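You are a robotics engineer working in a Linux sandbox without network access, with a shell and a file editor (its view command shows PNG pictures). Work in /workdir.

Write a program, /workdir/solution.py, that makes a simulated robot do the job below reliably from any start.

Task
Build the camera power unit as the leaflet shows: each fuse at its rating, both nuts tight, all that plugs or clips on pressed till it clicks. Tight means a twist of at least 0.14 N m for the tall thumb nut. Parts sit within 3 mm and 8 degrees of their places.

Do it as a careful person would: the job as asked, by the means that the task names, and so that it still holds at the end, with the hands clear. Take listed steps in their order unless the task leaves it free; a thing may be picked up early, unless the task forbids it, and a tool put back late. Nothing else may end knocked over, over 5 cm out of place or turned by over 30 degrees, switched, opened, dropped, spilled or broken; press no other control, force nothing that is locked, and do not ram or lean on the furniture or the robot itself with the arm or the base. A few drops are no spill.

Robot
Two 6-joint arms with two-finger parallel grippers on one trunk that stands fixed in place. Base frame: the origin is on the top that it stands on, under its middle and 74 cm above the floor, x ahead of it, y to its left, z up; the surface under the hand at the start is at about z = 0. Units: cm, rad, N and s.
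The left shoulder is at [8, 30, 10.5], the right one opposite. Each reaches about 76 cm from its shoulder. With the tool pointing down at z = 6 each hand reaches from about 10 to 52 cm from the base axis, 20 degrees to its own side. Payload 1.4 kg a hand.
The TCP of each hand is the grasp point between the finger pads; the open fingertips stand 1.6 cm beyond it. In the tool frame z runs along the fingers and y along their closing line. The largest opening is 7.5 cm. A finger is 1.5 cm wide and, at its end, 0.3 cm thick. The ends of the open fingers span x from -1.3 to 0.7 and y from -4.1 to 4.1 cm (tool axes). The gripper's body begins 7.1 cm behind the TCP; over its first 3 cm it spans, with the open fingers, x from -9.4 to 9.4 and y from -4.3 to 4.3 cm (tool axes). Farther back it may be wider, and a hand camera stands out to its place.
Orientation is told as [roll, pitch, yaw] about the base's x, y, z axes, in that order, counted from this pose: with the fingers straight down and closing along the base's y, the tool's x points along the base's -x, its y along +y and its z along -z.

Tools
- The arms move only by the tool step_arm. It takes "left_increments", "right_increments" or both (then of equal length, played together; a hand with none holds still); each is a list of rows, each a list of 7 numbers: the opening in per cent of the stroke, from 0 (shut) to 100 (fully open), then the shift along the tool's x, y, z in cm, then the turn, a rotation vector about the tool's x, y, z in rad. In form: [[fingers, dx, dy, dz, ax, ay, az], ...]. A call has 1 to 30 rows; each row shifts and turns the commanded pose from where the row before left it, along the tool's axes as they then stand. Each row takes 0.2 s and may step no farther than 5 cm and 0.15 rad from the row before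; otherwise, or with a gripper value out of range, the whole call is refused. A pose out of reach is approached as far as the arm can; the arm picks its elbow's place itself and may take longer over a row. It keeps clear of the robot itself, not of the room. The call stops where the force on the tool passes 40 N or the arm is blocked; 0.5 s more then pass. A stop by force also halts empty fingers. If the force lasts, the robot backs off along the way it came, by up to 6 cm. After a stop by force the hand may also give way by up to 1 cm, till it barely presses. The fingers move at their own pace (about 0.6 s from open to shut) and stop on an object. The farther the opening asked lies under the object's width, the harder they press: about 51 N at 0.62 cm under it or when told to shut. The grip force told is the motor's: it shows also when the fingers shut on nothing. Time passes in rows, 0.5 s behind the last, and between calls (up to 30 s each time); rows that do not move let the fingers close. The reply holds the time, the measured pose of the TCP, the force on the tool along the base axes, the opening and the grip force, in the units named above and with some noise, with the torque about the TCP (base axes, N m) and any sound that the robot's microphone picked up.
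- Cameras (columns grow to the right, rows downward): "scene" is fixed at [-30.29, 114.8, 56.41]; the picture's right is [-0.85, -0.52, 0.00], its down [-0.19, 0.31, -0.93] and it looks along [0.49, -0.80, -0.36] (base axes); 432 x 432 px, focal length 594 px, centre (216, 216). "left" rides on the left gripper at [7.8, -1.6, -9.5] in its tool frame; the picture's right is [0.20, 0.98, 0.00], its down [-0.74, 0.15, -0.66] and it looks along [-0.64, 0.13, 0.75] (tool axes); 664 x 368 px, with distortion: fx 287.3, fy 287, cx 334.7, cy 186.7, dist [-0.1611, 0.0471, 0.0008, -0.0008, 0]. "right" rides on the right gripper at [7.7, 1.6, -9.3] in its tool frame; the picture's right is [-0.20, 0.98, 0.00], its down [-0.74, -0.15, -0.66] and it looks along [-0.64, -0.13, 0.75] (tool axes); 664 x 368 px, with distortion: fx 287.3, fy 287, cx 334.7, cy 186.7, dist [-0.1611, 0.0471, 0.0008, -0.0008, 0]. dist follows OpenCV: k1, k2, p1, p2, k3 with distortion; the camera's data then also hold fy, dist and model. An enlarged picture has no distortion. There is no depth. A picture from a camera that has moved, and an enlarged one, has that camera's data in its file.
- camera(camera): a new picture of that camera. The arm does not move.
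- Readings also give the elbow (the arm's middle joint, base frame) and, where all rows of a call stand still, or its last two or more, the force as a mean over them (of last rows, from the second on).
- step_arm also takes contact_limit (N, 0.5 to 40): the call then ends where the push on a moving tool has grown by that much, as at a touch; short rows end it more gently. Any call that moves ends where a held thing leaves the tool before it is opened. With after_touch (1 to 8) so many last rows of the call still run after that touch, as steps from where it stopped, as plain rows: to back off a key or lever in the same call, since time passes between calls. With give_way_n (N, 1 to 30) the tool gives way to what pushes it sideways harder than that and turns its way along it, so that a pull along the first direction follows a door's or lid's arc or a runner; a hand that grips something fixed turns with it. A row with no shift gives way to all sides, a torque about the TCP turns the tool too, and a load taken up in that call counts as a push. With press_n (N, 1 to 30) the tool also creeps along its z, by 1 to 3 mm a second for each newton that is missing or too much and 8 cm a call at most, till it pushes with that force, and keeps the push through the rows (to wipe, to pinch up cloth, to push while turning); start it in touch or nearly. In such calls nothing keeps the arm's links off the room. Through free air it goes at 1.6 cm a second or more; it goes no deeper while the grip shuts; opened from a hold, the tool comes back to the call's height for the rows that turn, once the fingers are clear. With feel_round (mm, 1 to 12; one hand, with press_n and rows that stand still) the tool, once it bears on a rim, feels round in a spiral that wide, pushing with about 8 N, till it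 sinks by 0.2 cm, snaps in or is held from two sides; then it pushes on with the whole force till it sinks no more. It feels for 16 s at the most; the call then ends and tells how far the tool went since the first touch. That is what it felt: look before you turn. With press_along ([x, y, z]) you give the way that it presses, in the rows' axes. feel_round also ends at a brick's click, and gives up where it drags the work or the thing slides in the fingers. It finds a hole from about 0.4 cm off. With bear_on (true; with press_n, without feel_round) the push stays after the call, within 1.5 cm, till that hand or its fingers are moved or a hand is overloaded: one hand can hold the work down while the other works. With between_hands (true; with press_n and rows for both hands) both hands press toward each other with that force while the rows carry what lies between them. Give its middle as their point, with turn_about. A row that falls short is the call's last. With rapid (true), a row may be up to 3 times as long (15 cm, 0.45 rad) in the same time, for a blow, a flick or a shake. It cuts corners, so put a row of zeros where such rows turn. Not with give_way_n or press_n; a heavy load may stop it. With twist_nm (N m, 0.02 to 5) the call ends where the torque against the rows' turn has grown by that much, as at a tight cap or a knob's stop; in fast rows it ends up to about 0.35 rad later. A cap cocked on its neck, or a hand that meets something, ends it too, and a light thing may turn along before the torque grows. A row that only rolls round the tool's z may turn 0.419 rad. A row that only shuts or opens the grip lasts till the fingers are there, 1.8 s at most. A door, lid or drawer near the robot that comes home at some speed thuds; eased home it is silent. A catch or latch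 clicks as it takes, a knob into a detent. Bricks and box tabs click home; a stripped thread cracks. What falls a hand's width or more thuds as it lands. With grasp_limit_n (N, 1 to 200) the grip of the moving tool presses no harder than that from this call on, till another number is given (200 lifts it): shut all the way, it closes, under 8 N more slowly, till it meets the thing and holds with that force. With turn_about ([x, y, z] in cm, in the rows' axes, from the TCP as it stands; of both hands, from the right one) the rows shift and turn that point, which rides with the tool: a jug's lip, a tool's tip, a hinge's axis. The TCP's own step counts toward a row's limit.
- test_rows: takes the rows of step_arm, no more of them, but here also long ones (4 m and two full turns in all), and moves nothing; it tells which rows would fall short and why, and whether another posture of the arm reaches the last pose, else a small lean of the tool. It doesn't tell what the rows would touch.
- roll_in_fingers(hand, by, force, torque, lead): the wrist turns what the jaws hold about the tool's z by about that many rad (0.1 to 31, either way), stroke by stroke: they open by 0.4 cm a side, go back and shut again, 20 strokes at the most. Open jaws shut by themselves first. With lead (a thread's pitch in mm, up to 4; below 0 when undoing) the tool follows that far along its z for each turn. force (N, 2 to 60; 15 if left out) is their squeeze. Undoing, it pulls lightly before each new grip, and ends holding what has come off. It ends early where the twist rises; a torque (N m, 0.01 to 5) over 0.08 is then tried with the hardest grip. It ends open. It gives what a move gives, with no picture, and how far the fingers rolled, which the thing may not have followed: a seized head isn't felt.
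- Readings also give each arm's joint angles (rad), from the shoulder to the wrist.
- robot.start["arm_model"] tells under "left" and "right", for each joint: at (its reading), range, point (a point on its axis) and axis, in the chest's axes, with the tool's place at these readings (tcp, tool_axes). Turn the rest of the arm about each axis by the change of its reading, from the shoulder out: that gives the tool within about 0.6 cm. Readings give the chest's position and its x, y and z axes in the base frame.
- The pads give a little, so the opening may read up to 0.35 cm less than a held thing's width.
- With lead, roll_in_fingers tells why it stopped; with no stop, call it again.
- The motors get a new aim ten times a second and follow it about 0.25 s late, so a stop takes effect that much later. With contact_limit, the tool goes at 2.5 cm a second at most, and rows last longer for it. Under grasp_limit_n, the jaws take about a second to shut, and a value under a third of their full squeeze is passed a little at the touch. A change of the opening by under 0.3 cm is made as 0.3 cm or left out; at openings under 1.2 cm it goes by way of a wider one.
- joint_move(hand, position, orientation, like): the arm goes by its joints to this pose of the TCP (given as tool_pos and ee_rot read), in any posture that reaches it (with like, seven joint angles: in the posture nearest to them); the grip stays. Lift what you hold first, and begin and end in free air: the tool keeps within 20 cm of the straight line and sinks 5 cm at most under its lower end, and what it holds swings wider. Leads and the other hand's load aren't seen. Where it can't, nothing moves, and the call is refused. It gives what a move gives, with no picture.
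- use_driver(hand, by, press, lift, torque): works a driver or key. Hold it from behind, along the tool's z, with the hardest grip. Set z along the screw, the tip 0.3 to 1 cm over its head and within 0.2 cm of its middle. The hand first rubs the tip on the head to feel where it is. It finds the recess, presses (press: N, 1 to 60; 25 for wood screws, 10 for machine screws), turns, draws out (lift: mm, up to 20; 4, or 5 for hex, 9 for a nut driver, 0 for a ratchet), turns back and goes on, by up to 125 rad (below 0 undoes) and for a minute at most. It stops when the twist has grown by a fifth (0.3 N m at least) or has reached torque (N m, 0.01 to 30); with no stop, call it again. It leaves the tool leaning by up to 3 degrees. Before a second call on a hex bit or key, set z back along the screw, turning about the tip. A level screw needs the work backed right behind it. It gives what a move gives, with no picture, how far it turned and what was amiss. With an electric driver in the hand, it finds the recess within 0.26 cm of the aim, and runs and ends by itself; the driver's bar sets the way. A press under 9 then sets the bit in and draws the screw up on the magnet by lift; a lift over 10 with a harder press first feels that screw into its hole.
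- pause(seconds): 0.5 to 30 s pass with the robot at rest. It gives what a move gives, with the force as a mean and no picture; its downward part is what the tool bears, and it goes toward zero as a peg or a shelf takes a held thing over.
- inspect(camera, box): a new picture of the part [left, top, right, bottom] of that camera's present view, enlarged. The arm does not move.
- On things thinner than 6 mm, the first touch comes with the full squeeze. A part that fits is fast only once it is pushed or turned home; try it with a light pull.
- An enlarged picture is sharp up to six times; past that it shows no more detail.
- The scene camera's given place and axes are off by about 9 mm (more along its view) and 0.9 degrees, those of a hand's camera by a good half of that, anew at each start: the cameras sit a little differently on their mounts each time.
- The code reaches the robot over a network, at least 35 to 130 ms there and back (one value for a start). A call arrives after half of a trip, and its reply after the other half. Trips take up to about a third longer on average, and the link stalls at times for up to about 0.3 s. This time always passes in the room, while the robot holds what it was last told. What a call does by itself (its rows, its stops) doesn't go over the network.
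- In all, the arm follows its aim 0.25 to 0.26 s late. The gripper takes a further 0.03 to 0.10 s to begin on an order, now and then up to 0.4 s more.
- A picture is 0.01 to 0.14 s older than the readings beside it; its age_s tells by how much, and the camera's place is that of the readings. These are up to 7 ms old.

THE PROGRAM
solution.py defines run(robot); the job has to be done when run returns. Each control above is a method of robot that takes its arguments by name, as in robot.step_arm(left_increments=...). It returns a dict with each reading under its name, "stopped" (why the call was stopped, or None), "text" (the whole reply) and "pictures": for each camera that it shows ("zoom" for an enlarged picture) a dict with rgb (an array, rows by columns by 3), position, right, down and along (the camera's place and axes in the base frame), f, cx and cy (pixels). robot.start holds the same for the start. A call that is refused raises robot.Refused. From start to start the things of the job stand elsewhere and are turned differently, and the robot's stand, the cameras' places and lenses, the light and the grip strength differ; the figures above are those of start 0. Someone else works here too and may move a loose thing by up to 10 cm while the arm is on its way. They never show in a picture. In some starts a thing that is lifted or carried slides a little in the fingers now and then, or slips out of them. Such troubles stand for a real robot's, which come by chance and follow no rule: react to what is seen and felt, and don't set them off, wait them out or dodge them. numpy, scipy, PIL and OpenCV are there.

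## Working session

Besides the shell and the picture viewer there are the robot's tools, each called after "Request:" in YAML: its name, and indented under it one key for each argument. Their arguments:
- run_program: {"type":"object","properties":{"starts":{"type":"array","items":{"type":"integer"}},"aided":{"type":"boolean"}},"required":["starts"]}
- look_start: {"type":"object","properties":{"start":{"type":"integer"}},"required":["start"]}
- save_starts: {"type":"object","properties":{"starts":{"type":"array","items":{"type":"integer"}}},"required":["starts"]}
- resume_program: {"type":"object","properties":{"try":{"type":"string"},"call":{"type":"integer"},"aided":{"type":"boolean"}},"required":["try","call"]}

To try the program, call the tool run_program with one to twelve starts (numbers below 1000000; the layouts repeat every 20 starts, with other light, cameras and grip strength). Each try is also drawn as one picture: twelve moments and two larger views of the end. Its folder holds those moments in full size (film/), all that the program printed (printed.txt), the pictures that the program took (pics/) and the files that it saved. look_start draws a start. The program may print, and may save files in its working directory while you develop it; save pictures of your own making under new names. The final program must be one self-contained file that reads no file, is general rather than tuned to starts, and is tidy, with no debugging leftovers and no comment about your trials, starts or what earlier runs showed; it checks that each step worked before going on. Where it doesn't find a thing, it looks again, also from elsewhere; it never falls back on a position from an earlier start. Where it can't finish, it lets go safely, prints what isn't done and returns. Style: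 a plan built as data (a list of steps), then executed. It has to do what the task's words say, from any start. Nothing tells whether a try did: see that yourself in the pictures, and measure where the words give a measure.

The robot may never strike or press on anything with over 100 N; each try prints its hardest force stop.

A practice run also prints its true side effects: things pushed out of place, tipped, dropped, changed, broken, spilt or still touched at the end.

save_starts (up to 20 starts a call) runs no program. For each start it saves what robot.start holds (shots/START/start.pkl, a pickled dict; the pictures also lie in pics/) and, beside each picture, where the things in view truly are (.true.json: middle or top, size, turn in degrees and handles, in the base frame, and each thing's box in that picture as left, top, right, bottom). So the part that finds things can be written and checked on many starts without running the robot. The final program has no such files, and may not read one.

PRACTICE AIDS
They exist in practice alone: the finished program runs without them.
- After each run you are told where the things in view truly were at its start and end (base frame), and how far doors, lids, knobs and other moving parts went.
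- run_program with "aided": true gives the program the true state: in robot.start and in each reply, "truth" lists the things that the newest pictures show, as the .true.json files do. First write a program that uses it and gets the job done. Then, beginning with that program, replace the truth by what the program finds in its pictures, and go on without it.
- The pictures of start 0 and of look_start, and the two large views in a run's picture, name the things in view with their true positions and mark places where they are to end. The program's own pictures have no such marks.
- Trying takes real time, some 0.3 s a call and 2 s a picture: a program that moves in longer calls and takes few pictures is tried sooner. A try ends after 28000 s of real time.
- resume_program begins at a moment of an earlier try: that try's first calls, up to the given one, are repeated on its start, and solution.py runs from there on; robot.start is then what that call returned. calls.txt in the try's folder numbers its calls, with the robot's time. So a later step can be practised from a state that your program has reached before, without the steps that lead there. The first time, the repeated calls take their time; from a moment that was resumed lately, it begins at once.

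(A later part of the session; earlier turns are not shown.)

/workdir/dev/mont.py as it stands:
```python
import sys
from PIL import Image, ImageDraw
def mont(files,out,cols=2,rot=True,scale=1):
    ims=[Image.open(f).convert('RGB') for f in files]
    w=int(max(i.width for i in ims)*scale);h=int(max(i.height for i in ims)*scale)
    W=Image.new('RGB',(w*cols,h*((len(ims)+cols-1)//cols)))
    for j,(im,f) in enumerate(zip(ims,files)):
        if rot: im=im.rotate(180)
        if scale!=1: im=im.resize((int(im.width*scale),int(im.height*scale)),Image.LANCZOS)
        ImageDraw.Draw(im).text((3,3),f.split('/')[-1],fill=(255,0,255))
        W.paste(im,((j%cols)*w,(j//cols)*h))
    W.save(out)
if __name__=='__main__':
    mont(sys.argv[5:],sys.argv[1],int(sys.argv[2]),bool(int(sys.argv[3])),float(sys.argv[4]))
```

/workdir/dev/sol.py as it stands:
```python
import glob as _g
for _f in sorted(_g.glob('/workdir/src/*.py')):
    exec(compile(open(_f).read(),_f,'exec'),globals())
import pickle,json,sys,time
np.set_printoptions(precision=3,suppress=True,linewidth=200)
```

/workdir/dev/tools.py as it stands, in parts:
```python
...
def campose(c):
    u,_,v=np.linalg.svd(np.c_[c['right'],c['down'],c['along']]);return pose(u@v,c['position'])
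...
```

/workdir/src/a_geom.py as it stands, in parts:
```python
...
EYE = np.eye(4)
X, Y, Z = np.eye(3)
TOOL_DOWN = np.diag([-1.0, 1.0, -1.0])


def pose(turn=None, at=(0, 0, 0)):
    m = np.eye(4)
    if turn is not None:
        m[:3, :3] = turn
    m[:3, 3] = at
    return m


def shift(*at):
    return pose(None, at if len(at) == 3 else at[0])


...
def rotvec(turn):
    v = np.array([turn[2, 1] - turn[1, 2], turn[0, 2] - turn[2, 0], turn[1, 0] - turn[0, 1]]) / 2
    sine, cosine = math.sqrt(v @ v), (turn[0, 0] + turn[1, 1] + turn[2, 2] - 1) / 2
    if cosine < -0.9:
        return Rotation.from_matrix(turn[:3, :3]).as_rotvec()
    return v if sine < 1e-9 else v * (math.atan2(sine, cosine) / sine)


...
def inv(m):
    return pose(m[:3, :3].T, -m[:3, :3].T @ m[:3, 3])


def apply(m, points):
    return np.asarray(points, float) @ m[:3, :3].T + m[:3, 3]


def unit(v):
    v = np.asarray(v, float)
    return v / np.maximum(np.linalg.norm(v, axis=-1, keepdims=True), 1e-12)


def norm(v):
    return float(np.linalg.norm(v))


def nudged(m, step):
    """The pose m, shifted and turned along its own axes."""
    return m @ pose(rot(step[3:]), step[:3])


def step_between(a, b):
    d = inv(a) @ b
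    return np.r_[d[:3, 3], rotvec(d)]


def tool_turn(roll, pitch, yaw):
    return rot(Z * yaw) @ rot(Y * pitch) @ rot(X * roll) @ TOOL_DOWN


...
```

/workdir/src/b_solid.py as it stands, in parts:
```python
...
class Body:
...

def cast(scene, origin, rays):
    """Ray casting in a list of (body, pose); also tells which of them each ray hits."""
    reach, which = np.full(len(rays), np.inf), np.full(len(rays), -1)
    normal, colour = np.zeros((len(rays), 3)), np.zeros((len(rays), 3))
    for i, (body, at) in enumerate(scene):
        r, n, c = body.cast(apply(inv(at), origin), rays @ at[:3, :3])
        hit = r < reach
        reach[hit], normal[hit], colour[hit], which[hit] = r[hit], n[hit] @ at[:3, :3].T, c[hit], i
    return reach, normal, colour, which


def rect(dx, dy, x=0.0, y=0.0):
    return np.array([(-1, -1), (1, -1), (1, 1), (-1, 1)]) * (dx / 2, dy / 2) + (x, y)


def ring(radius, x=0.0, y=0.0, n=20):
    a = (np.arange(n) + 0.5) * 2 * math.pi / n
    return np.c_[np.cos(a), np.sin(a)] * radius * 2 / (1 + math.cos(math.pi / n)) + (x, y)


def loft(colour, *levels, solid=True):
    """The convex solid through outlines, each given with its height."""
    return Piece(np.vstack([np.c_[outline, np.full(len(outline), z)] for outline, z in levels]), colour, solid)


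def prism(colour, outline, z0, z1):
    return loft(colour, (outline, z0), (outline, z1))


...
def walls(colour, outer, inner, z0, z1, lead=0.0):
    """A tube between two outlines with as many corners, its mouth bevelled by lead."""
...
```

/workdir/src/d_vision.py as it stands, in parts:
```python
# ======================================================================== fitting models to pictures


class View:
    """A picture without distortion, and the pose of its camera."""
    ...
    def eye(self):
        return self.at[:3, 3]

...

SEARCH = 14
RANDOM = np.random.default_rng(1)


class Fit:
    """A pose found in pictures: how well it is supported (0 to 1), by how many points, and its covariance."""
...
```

```bash
cd /workdir; sed -n 1,40p dev/cal_chassis.py; cd dev; python3 -c "
import pickle
P,O=pickle.load(open('chassis3.pkl','rb'))
print({k:round(float(v),3) for k,v in P.items()})
"; python3 armerr.py | grep -E "^(left|right) 2"; cat ../runs/010_start4/calls.txt | head -5; python3 -c "
import pickle
D=pickle.load(open('/workdir/runs/009_start4/cal.pkl','rb'))
print(D[0]['r']['text']); print({k:v for k,v in D[0]['pics'][0].items() if k!='rgb'}); print({k:v for k,v in D[0]['pics'][1].items() if k!='rgb'})"
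```

```text
from tools import *
BLACK=(80,80,85);GREEN=(80,200,100);PCB=(55,125,75);STEEL=(225,225,228);BLUE=(85,120,170);WHITE=(245,245,245)
def make(P):
    class p: pass
    p.__dict__ if 0 else [setattr(p,k,v) for k,v in P.items()]
    L=walls(STEEL,rect(p.cx,p.cy),rect(p.cx-2*p.wt,p.cy-2*p.wt),0.9,3.3)
    L+=[prism(STEEL,rect(p.cx-2*p.wt,p.cy-2*p.wt),0.9,p.floor),prism(PCB,rect(p.px1-p.px0,p.py1-p.py0,(p.px1+p.px0)/2,(p.py1+p.py0)/2),p.pz-0.16,p.pz)]
    for i in range(4):
        L+=walls(BLACK,rect(p.fa,p.fb,p.fx,p.fy-i*p.fd),rect(p.fc,p.fe,p.fx,p.fy-i*p.fd),p.pz,p.fz,p.fl)
        L+=walls(GREEN,rect(p.ta,p.tb,p.tx,p.ty-i*p.fd),rect(p.tc,p.te,p.tx,p.ty-i*p.fd),p.pz,p.tz,p.tl)
    L+=walls(BLACK,rect(p.ra,p.rb,p.rx,p.ry),rect(p.rc,p.re,p.rx,p.ry),p.pz,p.rz,p.rl)
    L+=walls(BLACK,rect(p.ma,p.mb,p.mx,p.my),rect(p.mc,p.me,p.mx,p.my),p.floor,p.mz,p.ml)
    L+=walls(BLACK,rect(p.ba,p.bb,p.bx,p.by),rect(p.bc,p.be,p.bx,p.by),p.floor,p.bz,p.bl)
    L+=walls(WHITE,ring(p.za,p.zx,p.zy,14),ring(p.zc,p.zx,p.zy,14),p.pz,p.zz,p.zl)
    for y in (p.sy0,p.sy1): L.append(loft((200,200,205),(ring(p.sr,p.sx,y,12),p.floor),(ring(p.sr,p.sx,y,12),p.sz-0.1),(ring(p.sr-0.08,p.sx,y,12),p.sz)))
    return Body(L)
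P=dict(cx=17,cy=26,wt=0.3,floor=1.2,px0=-8,px1=0.2,py0=-5.8,py1=12.2,pz=1.6,fa=1.0,fb=2.3,fx=-1.6,fy=10.4,fd=3.6,fc=0.3,fe=1.6,fz=2.7,fl=0.06,
 ta=1.4,tb=2.1,tx=-5.5,ty=10.4,tc=0.9,te=1.6,tz=2.5,tl=0.08,ra=2.9,rb=2.3,rx=-5.3,ry=-4.1,rc=2.3,re=1.7,rz=2.5,rl=0.06,ma=1.3,mb=2.3,mx=4.7,my=-4.3,mc=0.7,me=1.7,mz=2.2,ml=0.06,
 ba=10.6,bb=5.2,bx=-0.2,by=-9.6,bc=9.8,be=4.4,bz=2.1,bl=0.03,za=0.8,zx=-1.4,zy=-4.1,zc=0.4,zz=2.4,zl=0.08,sy0=10.2,sy1=-0.2,sr=0.22,sx=5,sz=2.5)
if __name__=='__main__':
    D=pickle.load(open('/workdir/runs/009_start4/cal.pkl','rb'))
    C=shift(36.5,-2,0);board=(Body([prism(BLUE,rect(27,72,2.5,0),0,0.9)]),C)
    body=make(P);obs=[]
    t=time.time()
    for d in D:
        v=View(d['pics'][0],campose(d['pics'][0]))
        f=fit([v],body,C,spread_of(C,0.6,0.035),[board])
        print(round(f.support,2),f.count,step_between(C,f.at))
        if f.support>0.2: obs.append(dict(view=View(d['pics'][1],campose(d['pics'][1])),at=f.at,spread=spread_of(f.at,0.2,0.01),scene=[board],d=d))
    print(time.time()-t)
    sheet([draw(o['view'],[(body,o['at'])]) for o in obs[::5]])
    P=calibrate(make,P,obs,iters=6,wide=(5,3,2,1,0.7));body=make(P)
    sheet([draw(o['view'],[(body,o['at'])]) for o in obs[::5]],'/workdir/v/b.png')
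    pickle.dump((P,[(o['d']['h'],o['d']['r'],o['view'].at,o['at']) for o in obs]),open('/workdir/dev/chassis.pkl','wb'))
{'cx': 16.965, 'cy': 25.957, 'wt': 0.374, 'floor': 1.536, 'px0': -8.011, 'px1': 0.393, 'py0': -5.493, 'py1': 12.099, 'pz': 2.164, 'fa': 0.807, 'fb': 2.149, 'fx': -2.0, 'fy': 10.2, 'fd': 3.4, 'fc': 0.199, 'fe': 1.545, 'fz': 3.335, 'fl': 0.09, 'ta': 1.266, 'tb': 1.988, 'tx': -5.798, 'ty': 10.199, 'tc': 0.859, 'te': 1.581, 'tz': 3.041, 'tl': 0.09, 'ra': 2.884, 'rb': 2.288, 'rx': -5.499, 'ry': -3.796, 'rc': 2.279, 're': 1.681, 'rz': 2.94, 'rl': 0.09, 'ma': 1.482, 'mb': 2.485, 'mx': 4.996, 'my': -3.991, 'mc': 0.876, 'me': 1.882, 'mz': 2.435, 'ml': 0.09, 'ba': 10.626, 'bb': 5.239, 'bx': -0.006, 'by': -9.392, 'bc': 9.842, 'be': 4.464, 'bz': 2.536, 'bl': 0.09, 'za': 0.806, 'zx': -1.404, 'zy': -3.796, 'zc': 0.434, 'zz': 2.945, 'zl': 0.091, 'sy0': 10.803, 'sy1': 0.637, 'sr': 0.22, 'sx': 5.781, 'sz': 2.75}
left 2 rms [0.042 0.03  0.047 0.019 0.035 0.03 ] off [ 0.837 -0.527  0.913 -1.381  1.372 -7.006] mount [ 0.101 -0.433 -1.244] [-0.201  1.021 -0.848] flex [ 0.     0.399 -0.489  1.005  1.319  1.904] base [ 0.152  0.759 -0.209] [ 0.123  0.602 -0.562]
right 2 rms [0.034 0.028 0.029 0.021 0.02  0.031] off [ 2.09  -0.634  1.735 -2.044  3.292  0.611] mount [ 0.01  -0.309  0.532] [ 0.032  0.381 -0.093] flex [-0.     0.266 -1.215  1.476  0.883  1.711] base [ 0.084 -0.41   0.104] [0.066 0.459 0.882]
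1 2.8 s step_arm
2 4.4 s pause
3 6.9 s pause
4 11.5 s pause
5 12.3 s step_arm
time_s: 5.2
left_tool_pos: [34.49, -2.6, 14.62]
left_ee_rot: [-0.16, -0.024, 0.63]
left_ft_force: [-6.6, 7.3, -5.8]
left_ft_torque: [-0.08, -0.04, -0.14]
left_finger_gap: 7.51
left_gripper_force: 0.1
left_joint angles: [0.75, 0.529, 0.0, 1.077, 1.374, 1.564, 1.379]
left_elbow: [17.2, 19.6, 33.29]
right_tool_pos: [39.68, -29.63, 11.94]
right_ee_rot: [0.007, 0.039, -0.002]
right_ft_force: [1.5, 0.2, 0.1]
right_ft_torque: [0.02, 0.01, 0.01]
right_finger_gap: 7.51
right_gripper_force: 0.1
right_joint angles: [0.007, 0.464, 0.0, 1.281, 1.435, 1.564, 0.007]
right_elbow: [19.8, -29.9, 34.09]
left joints allow a turn about the tool's z of: [1.047, -0.524]
chest position: [-0.01, -0.02, 10.51]
chest axes: [[1.0, 0.0, 0.0], [0.0, 1.0, 0.0], [0.0, 0.0, 1.0]]
{'position': array([28.15, -7.32, 23.95]), 'right': array([-0.7306,  0.663 , -0.1635]), 'down': array([0.4324, 0.6345, 0.6407]), 'along': array([ 0.5285,  0.3974, -0.7501]), 'f': 287.3, 'cx': 334.7, 'cy': 186.7, 'fy': 287.0, 'dist': array([-0.1611,  0.0471,  0.0008, -0.0008,  0.    ]), 'model': 'radial', 'age_s': 0.025}
{'position': array([28.13, -7.33, 23.96]), 'right': array([-0.7302,  0.6633, -0.1638]), 'down': array([0.4328, 0.6346, 0.6404]), 'along': array([ 0.5287,  0.3967, -0.7504]), 'f': 528.3, 'cx': 301.4, 'cy': 376.7, 'age_s': 0.025}
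```

```bash
cd /workdir; python3 dev/mont.py v/a.png 3 1 0.66 shots/{0,1,2,5,7,12}/pics/000_left.png shots/{0,1,2,5,7,12}/pics/000_right.png
```

```text
(no output)
```

View /workdir/v/a.png

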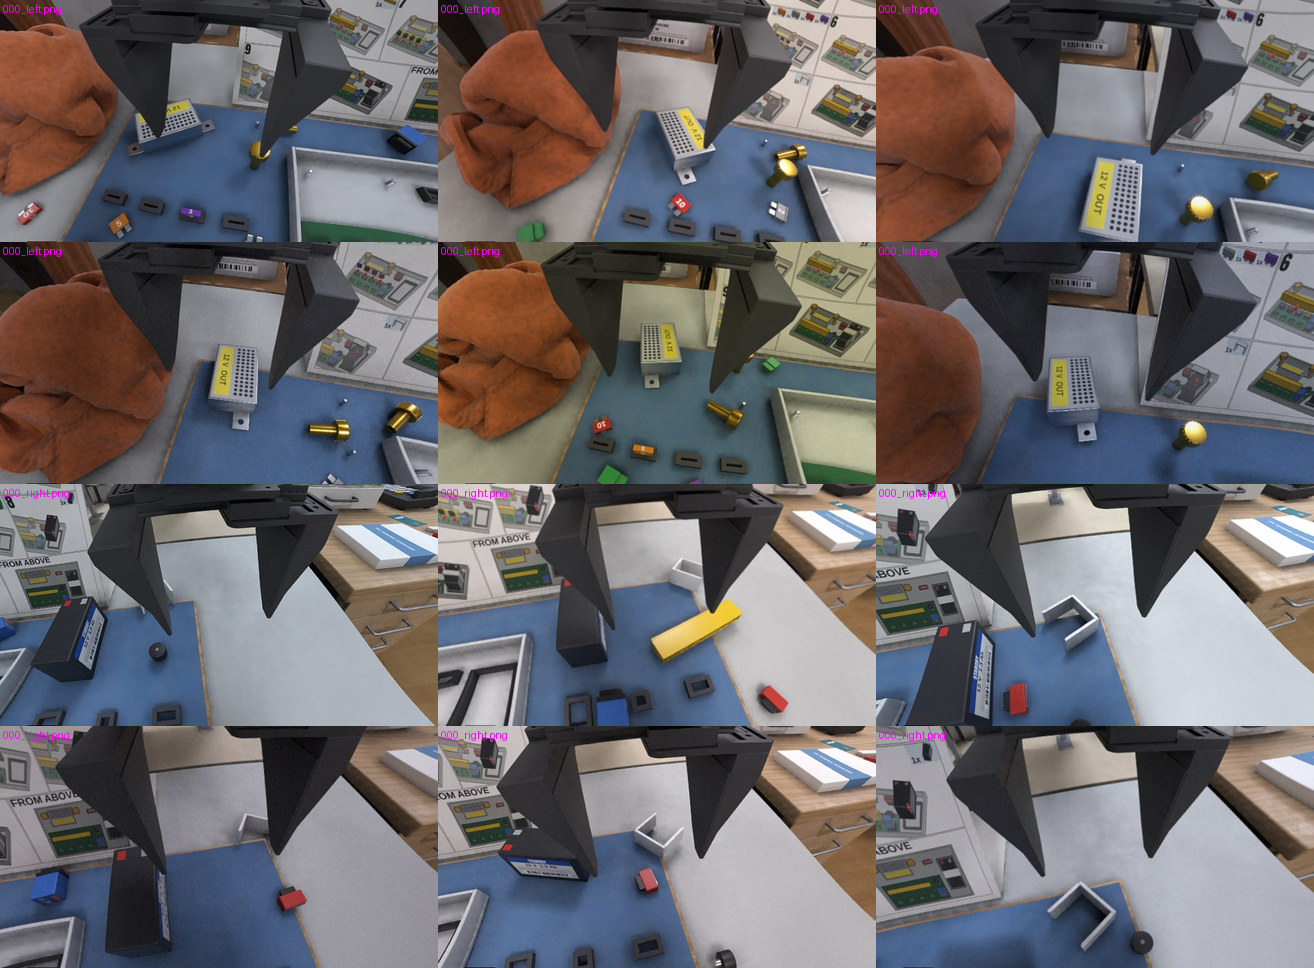

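```bash
cd /workdir; cat >> src/a_geom.py <<'E'


def adjoint(m):
    """Turns a small step along the axes of the pose m into one along the axes that m is given in."""
    a = np.zeros((6, 6))
    a[:3, :3] = a[3:, 3:] = m[:3, :3]
    a[:3, 3:] = np.cross(m[:3, 3], m[:3, :3].T).T
    return a


def poses(turns, places):
    m = np.zeros((*np.shape(places)[:-1], 4, 4))
    m[..., :3, :3], m[..., :3, 3], m[..., 3, 3] = turns, places, 1
    return m


def carried(many, points):
    """The points as each of many poses places them."""
    return points @ np.swapaxes(many[..., :3, :3], -1, -2) + many[..., None, :3, 3]


def small_steps(m):
    """Shift and turn of poses that are close to the identity."""
    turn = [m[..., 2, 1] - m[..., 1, 2], m[..., 0, 2] - m[..., 2, 0], m[..., 1, 0] - m[..., 0, 1]]
    return np.concatenate([m[..., :3, 3], np.stack(turn, -1) / 2], -1)


def between(a, b, count):
    """Poses on the straight way from a to b, without a."""
    step = step_between(a, b)
    return np.array([nudged(a, step * (i + 1) / count) for i in range(count)])
E
python3 - <<'E'
import re
s=open('/workdir/src/a_geom.py').read()
s=s.replace("TOOL_DOWN = np.diag([-1.0, 1.0, -1.0])\n","TOOL_DOWN = np.diag([-1.0, 1.0, -1.0])\nRANDOM = np.random.default_rng(1)\n")
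open('/workdir/src/a_geom.py','w').write(s)
s=open('/workdir/src/d_vision.py').read()
s=s.replace("SEARCH = 14\nRANDOM = np.random.default_rng(1)\n\n\n","").replace("# ======================================================================== fitting models to pictures\n","# ======================================================================== fitting models to pictures\n\nSEARCH = 14\n")
open('/workdir/src/d_vision.py','w').write(s)
s=open('/workdir/src/b_solid.py').read()
s=s.replace('''

def cast(scene''','''
    def outline(self, pace):
        """Points along all edges, about pace apart."""
        solid = self.ends[[self.pieces[i].solid for i in self.owner]]
        points = np.vstack([np.linspace(a, b, int(norm(b - a) / pace) + 2) for a, b in solid])
        order = np.argsort(-np.linalg.norm(points - self.middle, axis=1))
        return points[order][np.unique(np.rint(points[order] / pace * 1.5), axis=0, return_index=True)[1]]


def cast(scene''')
s+='''

class Relief:
    """Heights over the bench, also widened by several margins, to test points for collisions."""

    CELL, CORNER, SHAPE = 0.1, np.array([-55.0, -70.0]), (1000, 1400)
    MARGINS = np.array([0, 0.1, 0.2, 0.3, 0.5, 0.8, 1.2, 1.8, 4.5])

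    def __init__(self, scene, below=None):
        self.heights = np.zeros((len(self.MARGINS), *self.SHAPE), np.float16) if below is None else below.heights.copy()
        for body, at in scene:
            self.add(body, at)

    def cells(self, points):
        return np.clip((points[..., :2] - self.CORNER) / self.CELL + 0.5, 0, np.array(self.SHAPE) - 1).astype(int)

    def add(self, body, at):
        corners = apply(at, body.corners)
        low, high = self.cells(corners.min(0) - self.MARGINS[-1]), self.cells(corners.max(0) + self.MARGINS[-1]) + 1
        top = np.zeros(high - low, np.float32)
        for piece in (p for p in body.pieces if p.solid):
            corners = apply(at, piece.corners)
            a, b = self.cells(corners.min(0)), self.cells(corners.max(0)) + 1
            x, y = (self.CORNER[k] + self.CELL * np.arange(a[k], b[k]) for k in (0, 1))
            upper, lower = np.full(b - a, corners[:, 2].max()), np.full(b - a, -np.inf)
            for nx, ny, nz, d in piece.planes @ inv(at):
                z = (0.4 * self.CELL * math.hypot(nx, ny) - d - nx * x[:, None] - ny * y) / (nz or 1e-9)
                upper, lower = (np.minimum(upper, z), lower) if nz >= 0 else (upper, np.maximum(lower, z))
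            window = top[a[0] - low[0]:b[0] - low[0], a[1] - low[1]:b[1] - low[1]]
            np.maximum(window, np.where(upper >= lower, upper, 0), out=window)
        grown = 0
        for heights, margin in zip(self.heights, self.MARGINS):
            while grown < round(margin / self.CELL):
                top = cv2.dilate(top, cv2.getStructuringElement((cv2.MORPH_CROSS, cv2.MORPH_RECT)[grown % 2], (3, 3)))
                grown += 1
            window = heights[low[0]:high[0], low[1]:high[1]]
            window[:] = np.maximum(window, top)

    def height(self, points, level=0):
        cells = self.cells(points)
        return self.heights[level, cells[..., 0], cells[..., 1]].astype(np.float32)

    def clear(self, points, level):
        """Whether all points along the last axis keep the margin of their level; downward, half of it does."""
        return (points[..., 2] - self.height(points, level) >= self.MARGINS[level] / 2).all(-1)

    def in_sight(self, eyes, points):
        way = unit(eyes - points)[..., None, :] * np.geomspace(0.6, 14, 14)[:, None]
        return self.clear(points[..., None, :] + way, 0)
'''
open('/workdir/src/b_solid.py','w').write(s)
E
cat > src/c_bench.py <<'E'
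# ======================================================================== the bench
# Everything is given in the frame of the chassis: under its middle, on the table, x away from the robot.

BLACK, DARK, STEEL, WHITE = (80, 80, 85), (85, 85, 90), (225, 225, 228), (245, 245, 245)
GREEN, PCB_GREEN, BOARD_BLUE, WOOD = (80, 200, 100), (55, 125, 75), (85, 120, 170), (200, 160, 115)
TABLE_GREY, SHIRT = (215, 215, 215), (200, 105, 60)
BOARD_TOP, FLOOR_TOP, PCB_TOP = 0.9, 1.536, 2.164
FUSE_X, TERMINAL_X, ROW_Y = -2.0, -5.8, (10.2, 6.8, 3.4, 0.0)
STUDS = ((5.78, 10.8), (5.78, 0.64))


def socket(colour, x, y, outer, inner, z0, z1):
    return walls(colour, rect(*outer, x, y), rect(*inner, x, y), z0, z1, 0.09)


def stud(x, y, z0, z1):
    return loft((200, 200, 205), (ring(0.22, x, y, 12), z0), (ring(0.22, x, y, 12), z1 - 0.1), (ring(0.14, x, y, 12), z1))


def bench_pieces():
    pieces = walls(STEEL, rect(16.965, 25.957), rect(16.217, 25.209), BOARD_TOP, 3.3)
    pieces += [prism(STEEL, rect(16.217, 25.209), BOARD_TOP, FLOOR_TOP),
               prism(PCB_GREEN, rect(8.404, 17.592, -3.809, 3.303), PCB_TOP - 0.16, PCB_TOP)]
    for y in ROW_Y:
        pieces += socket(BLACK, FUSE_X, y, (0.807, 2.149), (0.2, 1.545), PCB_TOP, 3.335)
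        pieces += socket(GREEN, TERMINAL_X, y, (1.266, 1.988), (0.86, 1.58), PCB_TOP, 3.04)
    pieces += socket(BLACK, -5.5, -3.8, (2.884, 2.288), (2.28, 1.68), PCB_TOP, 2.94)
    pieces += socket(BLACK, 5.0, -4.0, (1.482, 2.485), (0.88, 1.88), FLOOR_TOP, 2.435)
    pieces += socket(BLACK, 0.0, -9.4, (10.626, 5.239), (9.842, 4.464), FLOOR_TOP, 2.536)
    pieces += walls(WHITE, ring(0.806, -1.4, -3.8, 14), ring(0.434, -1.4, -3.8, 14), PCB_TOP, 2.945, 0.09)
    pieces += [stud(x, y, FLOOR_TOP, 2.75) for x, y in STUDS]
    pieces.append(prism(BOARD_BLUE, rect(27, 72, 2.5, 0), 0, BOARD_TOP))
    return pieces


BENCH = Body(bench_pieces())
SCENERY = Body([loft(WHITE, (rect(17, 43, 26.5, 0), 0), (rect(6, 43, 30, 0), 27)),
                prism(SHIRT, rect(26, 24, 10, 51), 0, 14)])


# ======================================================================== the hand
# In the tool frame; gap is the distance between the pads.


def finger_pieces(gap):
    pieces = []
    for side in (1, -1):
        def section(back, front, inner, outer_back, outer_front):
            across = side * (gap / 2 + np.array([inner, inner, outer_back, outer_front]))
            return np.c_[[front, back, back, front], across]

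        tip, kink = (section(-0.53, 0.7, 0.04, 0.33, 0.33), 1.6), (section(-2.5, 0.9, 0.04, 0.3, 0.69), -1.16)
        pieces += [loft(DARK, tip, kink), loft(DARK, kink, (section(-4.9, 1.0, 0.26, 0.6, 2.0), -4.5))]
    return pieces


PALM = [prism(DARK, rect(18.8, 8.6), -10.1, -7.1), prism(DARK, rect(6.5, 11.5, -2), -7.1, -4.5),
        prism(DARK, rect(8, 8, -4.4), -20, -10.1)]
E
cat > src/e_arm.py <<'E'
# ======================================================================== the arms

SHOULDER, UPPER_ARM, FOREARM, FOREARM_BEND, WRIST, HAND, HAND_OFFSET = 2.0, 26.4, 25.224, 0.2402, 7.4, 16.62, 4.4
STROKE = 7.5


class Trouble(Exception):
    """A step did not go as it should."""


def forward(q):
    """Tool poses for joint angles, from the middle of the shoulder; also a point and the axis of each joint."""
    swing, lift, bend, nod, wag, roll = np.moveaxis(q, -1, 0)[..., None]
    out, side = np.cos(swing) * X + np.sin(swing) * Y, np.cos(swing) * Y - np.sin(swing) * X

    def link(pitch):
        return out * np.sin(pitch) + Z * np.cos(pitch)

    elbow = SHOULDER * out + UPPER_ARM * link(lift)
    wrist = elbow + FOREARM * link(lift + bend - FOREARM_BEND)
    ahead, back = link(lift + bend + nod), link(lift + bend + nod + math.pi / 2)
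    hub = wrist + WRIST * ahead
    z, across = ahead * np.cos(wag) + side * np.sin(wag), side * np.cos(wag) - ahead * np.sin(wag)
    x, y = back * np.cos(roll) + across * np.sin(roll), across * np.cos(roll) - back * np.sin(roll)
    tools = poses(np.stack([x, y, z], -1), hub + HAND * z + HAND_OFFSET * x)
    points = np.stack([0 * out, SHOULDER * out, elbow, wrist, hub, hub], -2)
    return tools, points, np.stack([0 * out + Z, side, side, side, -back, z], -2)


def backward(tools):
    """Joint angles for tool poses; an arm too short for one gets a bend below its range."""
    x, z = tools[..., :3, 0], tools[..., :3, 2]
    hub = tools[..., :3, 3] - HAND * z - HAND_OFFSET * x
    swing = np.arctan2(hub[..., 1:2], hub[..., :1])
    out, side = np.cos(swing) * X + np.sin(swing) * Y, np.cos(swing) * Y - np.sin(swing) * X

    def dot(a, b):
        return (a * b).sum(-1, keepdims=True)

    wag, pitch = np.arcsin(np.clip(dot(z, side), -1, 1)), np.arctan2(dot(z, out), z[..., 2:]) % (2 * math.pi)
    ahead, back = out * np.sin(pitch) + Z * np.cos(pitch), out * np.cos(pitch) - Z * np.sin(pitch)
    u, v = dot(hub - WRIST * ahead, out) - SHOULDER, (hub - WRIST * ahead)[..., 2:]
    cosine = (u * u + v * v - UPPER_ARM ** 2 - FOREARM ** 2) / (2 * UPPER_ARM * FOREARM)
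    knee = np.arccos(np.clip(cosine, -1, 1))
    lift = np.arctan2(u, v) - np.arctan2(FOREARM * np.sin(knee), UPPER_ARM + FOREARM * np.cos(knee))
    bend = np.where(np.abs(cosine) < 0.97, knee + FOREARM_BEND, -1)
    roll = np.arctan2(dot(x, side * np.cos(wag) - ahead * np.sin(wag)), dot(x, back))
    return np.concatenate([swing, lift, bend, pitch - lift - bend, wag, roll], -1)


def camera_pose(picture):
    u, _, v = np.linalg.svd(np.c_[picture["right"], picture["down"], picture["along"]])
    return pose(u @ v, picture["position"])


class Linkage:
    """Where an arm's tool and camera truly are for its readings, learnt from sightings of the bench and fingers."""

    # foot (6), zeros of the joints (6), their sag (6), camera mount (6)
    DOUBT = np.r_[3, 3, 0.4, 0.012, 0.012, 0.06, 0.001, [0.05] * 5, 0.001, [0.02] * 5, [0.6] * 3, [0.015] * 3]
    PLAY = np.diag(np.r_[[0.04] * 3, [0.0018] * 3] ** 2)

    def __init__(self, foot, mount):
        self.foot, self.given_mount = foot, mount
        self.errors, self.spread = np.zeros(24), np.diag(self.DOUBT ** 2)
        self.bench_sightings, self.finger_sightings = [], []

    def mount(self, errors=None):
        return nudged(self.given_mount, (self.errors if errors is None else errors)[18:])

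    @staticmethod
    def misreading(q, errors):
        tools, points, axes = forward(q)
        lever = np.cross(axes, tools[..., None, :3, 3] - points)[..., 2] / -30
        return errors[6:12] + errors[12:18] * lever

    def shape(self, q, errors=None):
        """The true tool poses and the places of the joints."""
        errors = self.errors if errors is None else errors
        tools, points, _ = forward(q + self.misreading(q, errors))
        foot = nudged(self.foot, errors[:6])
        return foot @ tools, apply(foot, points)

    def tools(self, q):
        return self.shape(q)[0]

    def joints(self, tools):
        true = backward(inv(nudged(self.foot, self.errors[:6])) @ tools)
        return true - self.misreading(true - self.errors[6:12], self.errors)

    def camera_spread(self, q):
        """How unsure the camera's pose is, as a step along the bench's axes."""
        undo = inv(self.tools(q) @ self.mount())
        slope = np.array([small_steps(self.shape(q, e)[0] @ self.mount(e) @ undo)
                          for e in self.errors + 1e-4 * np.eye(24)]).T / 1e-4
        to_bench = adjoint(inv(undo))
        return slope @ self.spread @ slope.T + to_bench @ self.PLAY @ to_bench.T

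    def saw_bench(self, q, camera, spread):
        weight = np.linalg.cholesky(np.linalg.inv(spread + adjoint(camera) @ self.PLAY @ adjoint(camera).T)).T
        self.bench_sightings.append((q, inv(camera), weight))
        self.update()

    def saw_fingers(self, mount, spread):
        self.finger_sightings.append((inv(mount), np.linalg.cholesky(np.linalg.inv(spread + self.PLAY / 4)).T))
        self.update()

    def misfits(self, errors):
        rows = [weight @ small_steps(self.mount(errors) @ undo) for undo, weight in self.finger_sightings]
        if self.bench_sightings:
            q, undo, weight = map(np.array, zip(*self.bench_sightings))
            rows += list((weight @ small_steps(self.shape(q, errors)[0] @ self.mount(errors) @ undo)[..., None])[..., 0])
        return np.array(rows)

    def update(self):
        for attempt in range(4):
            misfit = self.misfits(self.errors)
            slope = np.array([self.misfits(e) - misfit for e in self.errors + 1e-5 * np.eye(24)]) / 1e-5
            trust = 1 / np.sqrt(1 + (misfit ** 2).sum(1, keepdims=True) / 30) if attempt > 1 else 1
            slope, misfit = (slope * trust).reshape(24, -1), (misfit * trust).ravel()
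            self.spread = np.linalg.inv(slope @ slope.T + np.diag(self.DOUBT ** -2.0))
            self.errors = self.errors - self.spread @ (slope @ misfit + self.errors / self.DOUBT ** 2)
E
cat > /tmp/t.py <<'E'
import sys;sys.path.insert(0,'/workdir/dev')
from tools import *
import kin
for s in (0,4,7,12):
  st=pickle.load(open(f'/workdir/shots/{s}/start.pkl','rb'))
  for h in ('left','right'):
    m=st['arm_model'][h];foot=np.array(st['chest position'])+np.array(m['point'][0])*(1,1,0)
    T=pose(tool_turn(*st[h+'_ee_rot']),st[h+'_tool_pos'])
    q=backward(shift(-foot)@T);print(foot,q,st[h+'_joint angles'],np.abs(shift(foot)@forward(q)[0]-T).max(), (inv(T)@camera_pose(st['pictures'][h]))[:3,3],rotvec(inv(T)@camera_pose(st['pictures'][h])))
D=pickle.load(open('/workdir/runs/009_start4/cal.pkl','rb'))
for d in D[::4]:
    h=d['h'];T=kin.pose(d['r'],h);print(backward(shift(-6,-30 if h=='left' else 30,-10.5)@T),d['r'][h+'_joint angles'])
t=time.time();R=Relief([(BENCH,EYE),(SCENERY,EYE)]);print(time.time()-t)
P,O=pickle.load(open('/workdir/dev/chassis3.pkl','rb'))
st=pickle.load(open('/workdir/shots/4/start.pkl','rb'))
for h in ('left','right'):
    foot=shift(6,30 if h=='left' else -30,10.5);M=inv(kin.pose(st,h))@campose(st['pictures'][h])
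    L=Linkage(shift(-36,1,0)@foot,M)
    for hh,r,cam,at in O:
        if hh!=h: continue
        q=backward(inv(foot)@cam@inv(M));true=inv(at)@cam
        t=time.time();sp=L.camera_spread(q);A=adjoint(inv(true))
        e=step_between(L.tools(q)@L.mount(),true)
        L.saw_bench(q,true,np.eye(6)*1e-8);print(e*[1,1,1,57,57,57],np.sqrt(np.diag(A@sp@A.T))*[1,1,1,57,57,57],round(time.time()-t,2))
    print(np.abs(L.joints(L.tools(q))-q).max())
E
python3 /tmp/t.py
```

```text
[ 6.   30.01 10.51] [-0.007  0.452  1.305  1.412 -0.003 -0.007] [0.007, 0.452, 0.0, 1.304, 1.412, 1.567, 0.007] 1.4210854715202004e-14 [ 7.828 -1.638 -9.47 ] [-0.6   -0.49   1.303]
[  6.   -29.99  10.51] [0.006 0.465 1.258 1.45  0.004 0.01 ] [0.007, 0.464, 0.0, 1.257, 1.45, 1.567, 0.009] 5.329070518200751e-15 [ 7.592  1.588 -9.403] [-0.516 -0.635  1.689]
[ 5.99 29.98 10.51] [-0.006  0.451  1.33   1.388 -0.002 -0.008] [0.007, 0.452, 0.0, 1.33, 1.388, 1.569, 0.009] 1.7763568394002505e-15 [ 7.728 -1.564 -9.364] [-0.6   -0.488  1.303]
[  5.99 -30.02  10.51] [0.007 0.466 1.279 1.436 0.007 0.009] [0.007, 0.464, 0.0, 1.281, 1.435, 1.564, 0.007] 7.105427357601002e-15 [ 7.833  1.572 -9.571] [-0.516 -0.633  1.688]
[ 6.   30.01 10.49] [-0.007  0.451  1.335  1.384 -0.005 -0.009] [0.007, 0.45, 0.0, 1.333, 1.384, 1.566, 0.009] 1.4210854715202004e-14 [ 7.78  -1.542 -9.428] [-0.599 -0.488  1.305]
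[  6.   -29.99  10.49] [0.007 0.463 1.285 1.43  0.003 0.005] [0.007, 0.464, 0.0, 1.285, 1.429, 1.567, 0.005] 1.7763568394002505e-15 [ 7.778  1.544 -9.604] [-0.515 -0.632  1.691]
[ 6.01 30.   10.48] [-0.008  0.449  1.331  1.398 -0.003 -0.01 ] [0.007, 0.449, 0.0, 1.333, 1.396, 1.566, 0.009] 1.4210854715202004e-14 [ 7.857 -1.583 -9.421] [-0.599 -0.489  1.305]
[  6.01 -30.    10.48] [0.006 0.465 1.283 1.429 0.003 0.006] [0.007, 0.464, 0.0, 1.286, 1.426, 1.567, 0.007] 1.0658141036401503e-14 [ 7.779  1.599 -9.549] [-0.516 -0.633  1.691]
[-0.75   0.53   1.075  1.375 -0.007 -1.379] [0.75, 0.529, 0.0, 1.077, 1.374, 1.564, 1.379]
[-1.014  0.236  1.373  1.256  0.19  -0.292] [1.014, 0.234, 0.0, 1.375, 1.255, 1.761, 0.291]
[-0.903  0.433  1.063  1.422  0.118 -1.264] [0.902, 0.435, 0.0, 1.061, 1.424, 1.688, 1.264]
[-0.935  0.466  1.303  1.123  0.165 -0.086] [0.935, 0.466, 0.0, 1.304, 1.122, 1.737, 0.087]
[ 0.707  0.534  1.185  1.308 -0.042  1.033] [0.707, 0.534, 0.0, 1.185, 1.309, 1.613, 1.031]
[ 0.607  0.325  1.496  1.126  0.335 -0.875] [0.607, 0.325, 0.0, 1.497, 1.126, 1.236, -0.876]
[ 0.931  0.588  1.043  1.465 -0.333  1.252] [0.932, 0.586, 0.0, 1.045, 1.463, 1.904, 1.251]
0.09988164901733398
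[ 2.584 -0.561 -1.447 -2.183 -4.676  3.756] [3.319 3.339 3.461 3.145 5.018 4.899] 0.03
[ 1.352 -0.862 -0.934 -0.503  0.396  0.588] [1.097 0.806 0.835 1.47  1.075 1.123] 0.03
[-0.135 -0.219 -0.156  0.218  0.612  0.778] [0.162 0.156 0.204 0.31  0.405 0.54 ] 0.03
[-0.007 -0.014  0.012  0.145 -0.093  0.008] [0.074 0.082 0.065 0.205 0.153 0.163] 0.03
[ 0.047 -0.002 -0.005 -0.052 -0.017 -0.045] [0.107 0.078 0.055 0.172 0.138 0.173] 0.03
[ 0.045  0.028  0.008  0.043  0.092 -0.06 ] [0.064 0.07  0.055 0.164 0.136 0.134] 0.03
[-0.075  0.059  0.086 -0.08  -0.073  0.203] [0.049 0.057 0.05  0.127 0.117 0.119] 0.03
[ 0.003 -0.092 -0.094 -0.012 -0.116  0.148] [0.051 0.05  0.051 0.128 0.119 0.119] 0.03
[-0.036 -0.02  -0.003 -0.03   0.054 -0.004] [0.057 0.049 0.046 0.12  0.116 0.117] 0.03
[-0.05   0.043  0.023  0.06   0.117 -0.025] [0.053 0.054 0.049 0.135 0.12  0.128] 0.03
[ 0.115 -0.07  -0.167 -0.024 -0.307  0.133] [0.062 0.055 0.049 0.117 0.124 0.134] 0.03
[ 0.026  0.02  -0.007  0.041  0.029  0.006] [0.053 0.053 0.053 0.135 0.133 0.125] 0.03
[-0.093  0.001 -0.05  -0.014 -0.225  0.15 ] [0.044 0.044 0.044 0.111 0.109 0.108] 0.03
[-0.053 -0.035 -0.009 -0.042 -0.114  0.146] [0.045 0.062 0.051 0.128 0.11  0.11 ] 0.03
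2.1330261542162887e-05
[ 1.74  -0.985  0.82  -2.516 -1.076 -2.386] [3.312 2.177 3.15  5.216 4.441 3.336] 0.03
[-0.263  0.083  0.106 -0.317  0.512  0.327] [0.668 0.504 0.536 0.984 0.727 0.774] 0.03
[ 0.052 -0.204 -0.043 -0.095  0.096 -0.108] [0.272 0.525 0.29  0.607 0.32  0.399] 0.03
[ 0.101  0.002  0.009 -0.017 -0.016 -0.069] [0.123 0.068 0.07  0.172 0.168 0.16 ] 0.03
[ 0.081 -0.022 -0.006 -0.103 -0.041  0.03 ] [0.065 0.065 0.067 0.157 0.138 0.145] 0.03
[ 0.112 -0.133  0.143  0.317 -0.204 -0.334] [0.122 0.144 0.117 0.307 0.181 0.204] 0.03
[0.071 0.018 0.009 0.101 0.007 0.036] [0.066 0.055 0.059 0.157 0.128 0.142] 0.03
[-0.07  -0.083 -0.073 -0.088 -0.014  0.245] [0.055 0.055 0.054 0.13  0.125 0.125] 0.03
[ 0.008 -0.045  0.    -0.108  0.106 -0.067] [0.052 0.048 0.049 0.127 0.117 0.117] 0.03
[-0.018 -0.003 -0.007 -0.129  0.119  0.02 ] [0.055 0.052 0.052 0.126 0.129 0.121] 0.03
[ 0.012 -0.026  0.052  0.044 -0.095 -0.117] [0.048 0.052 0.052 0.128 0.116 0.123] 0.03
[-0.032  0.047 -0.013  0.141  0.033 -0.097] [0.053 0.053 0.053 0.121 0.125 0.126] 0.03
[-0.005 -0.037 -0.032 -0.016  0.054 -0.04 ] [0.046 0.044 0.046 0.111 0.109 0.108] 0.03
[-0.008 -0.055 -0.023 -0.104  0.097 -0.069] [0.044 0.043 0.043 0.109 0.109 0.109] 0.03
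0.00015314602844163083
```

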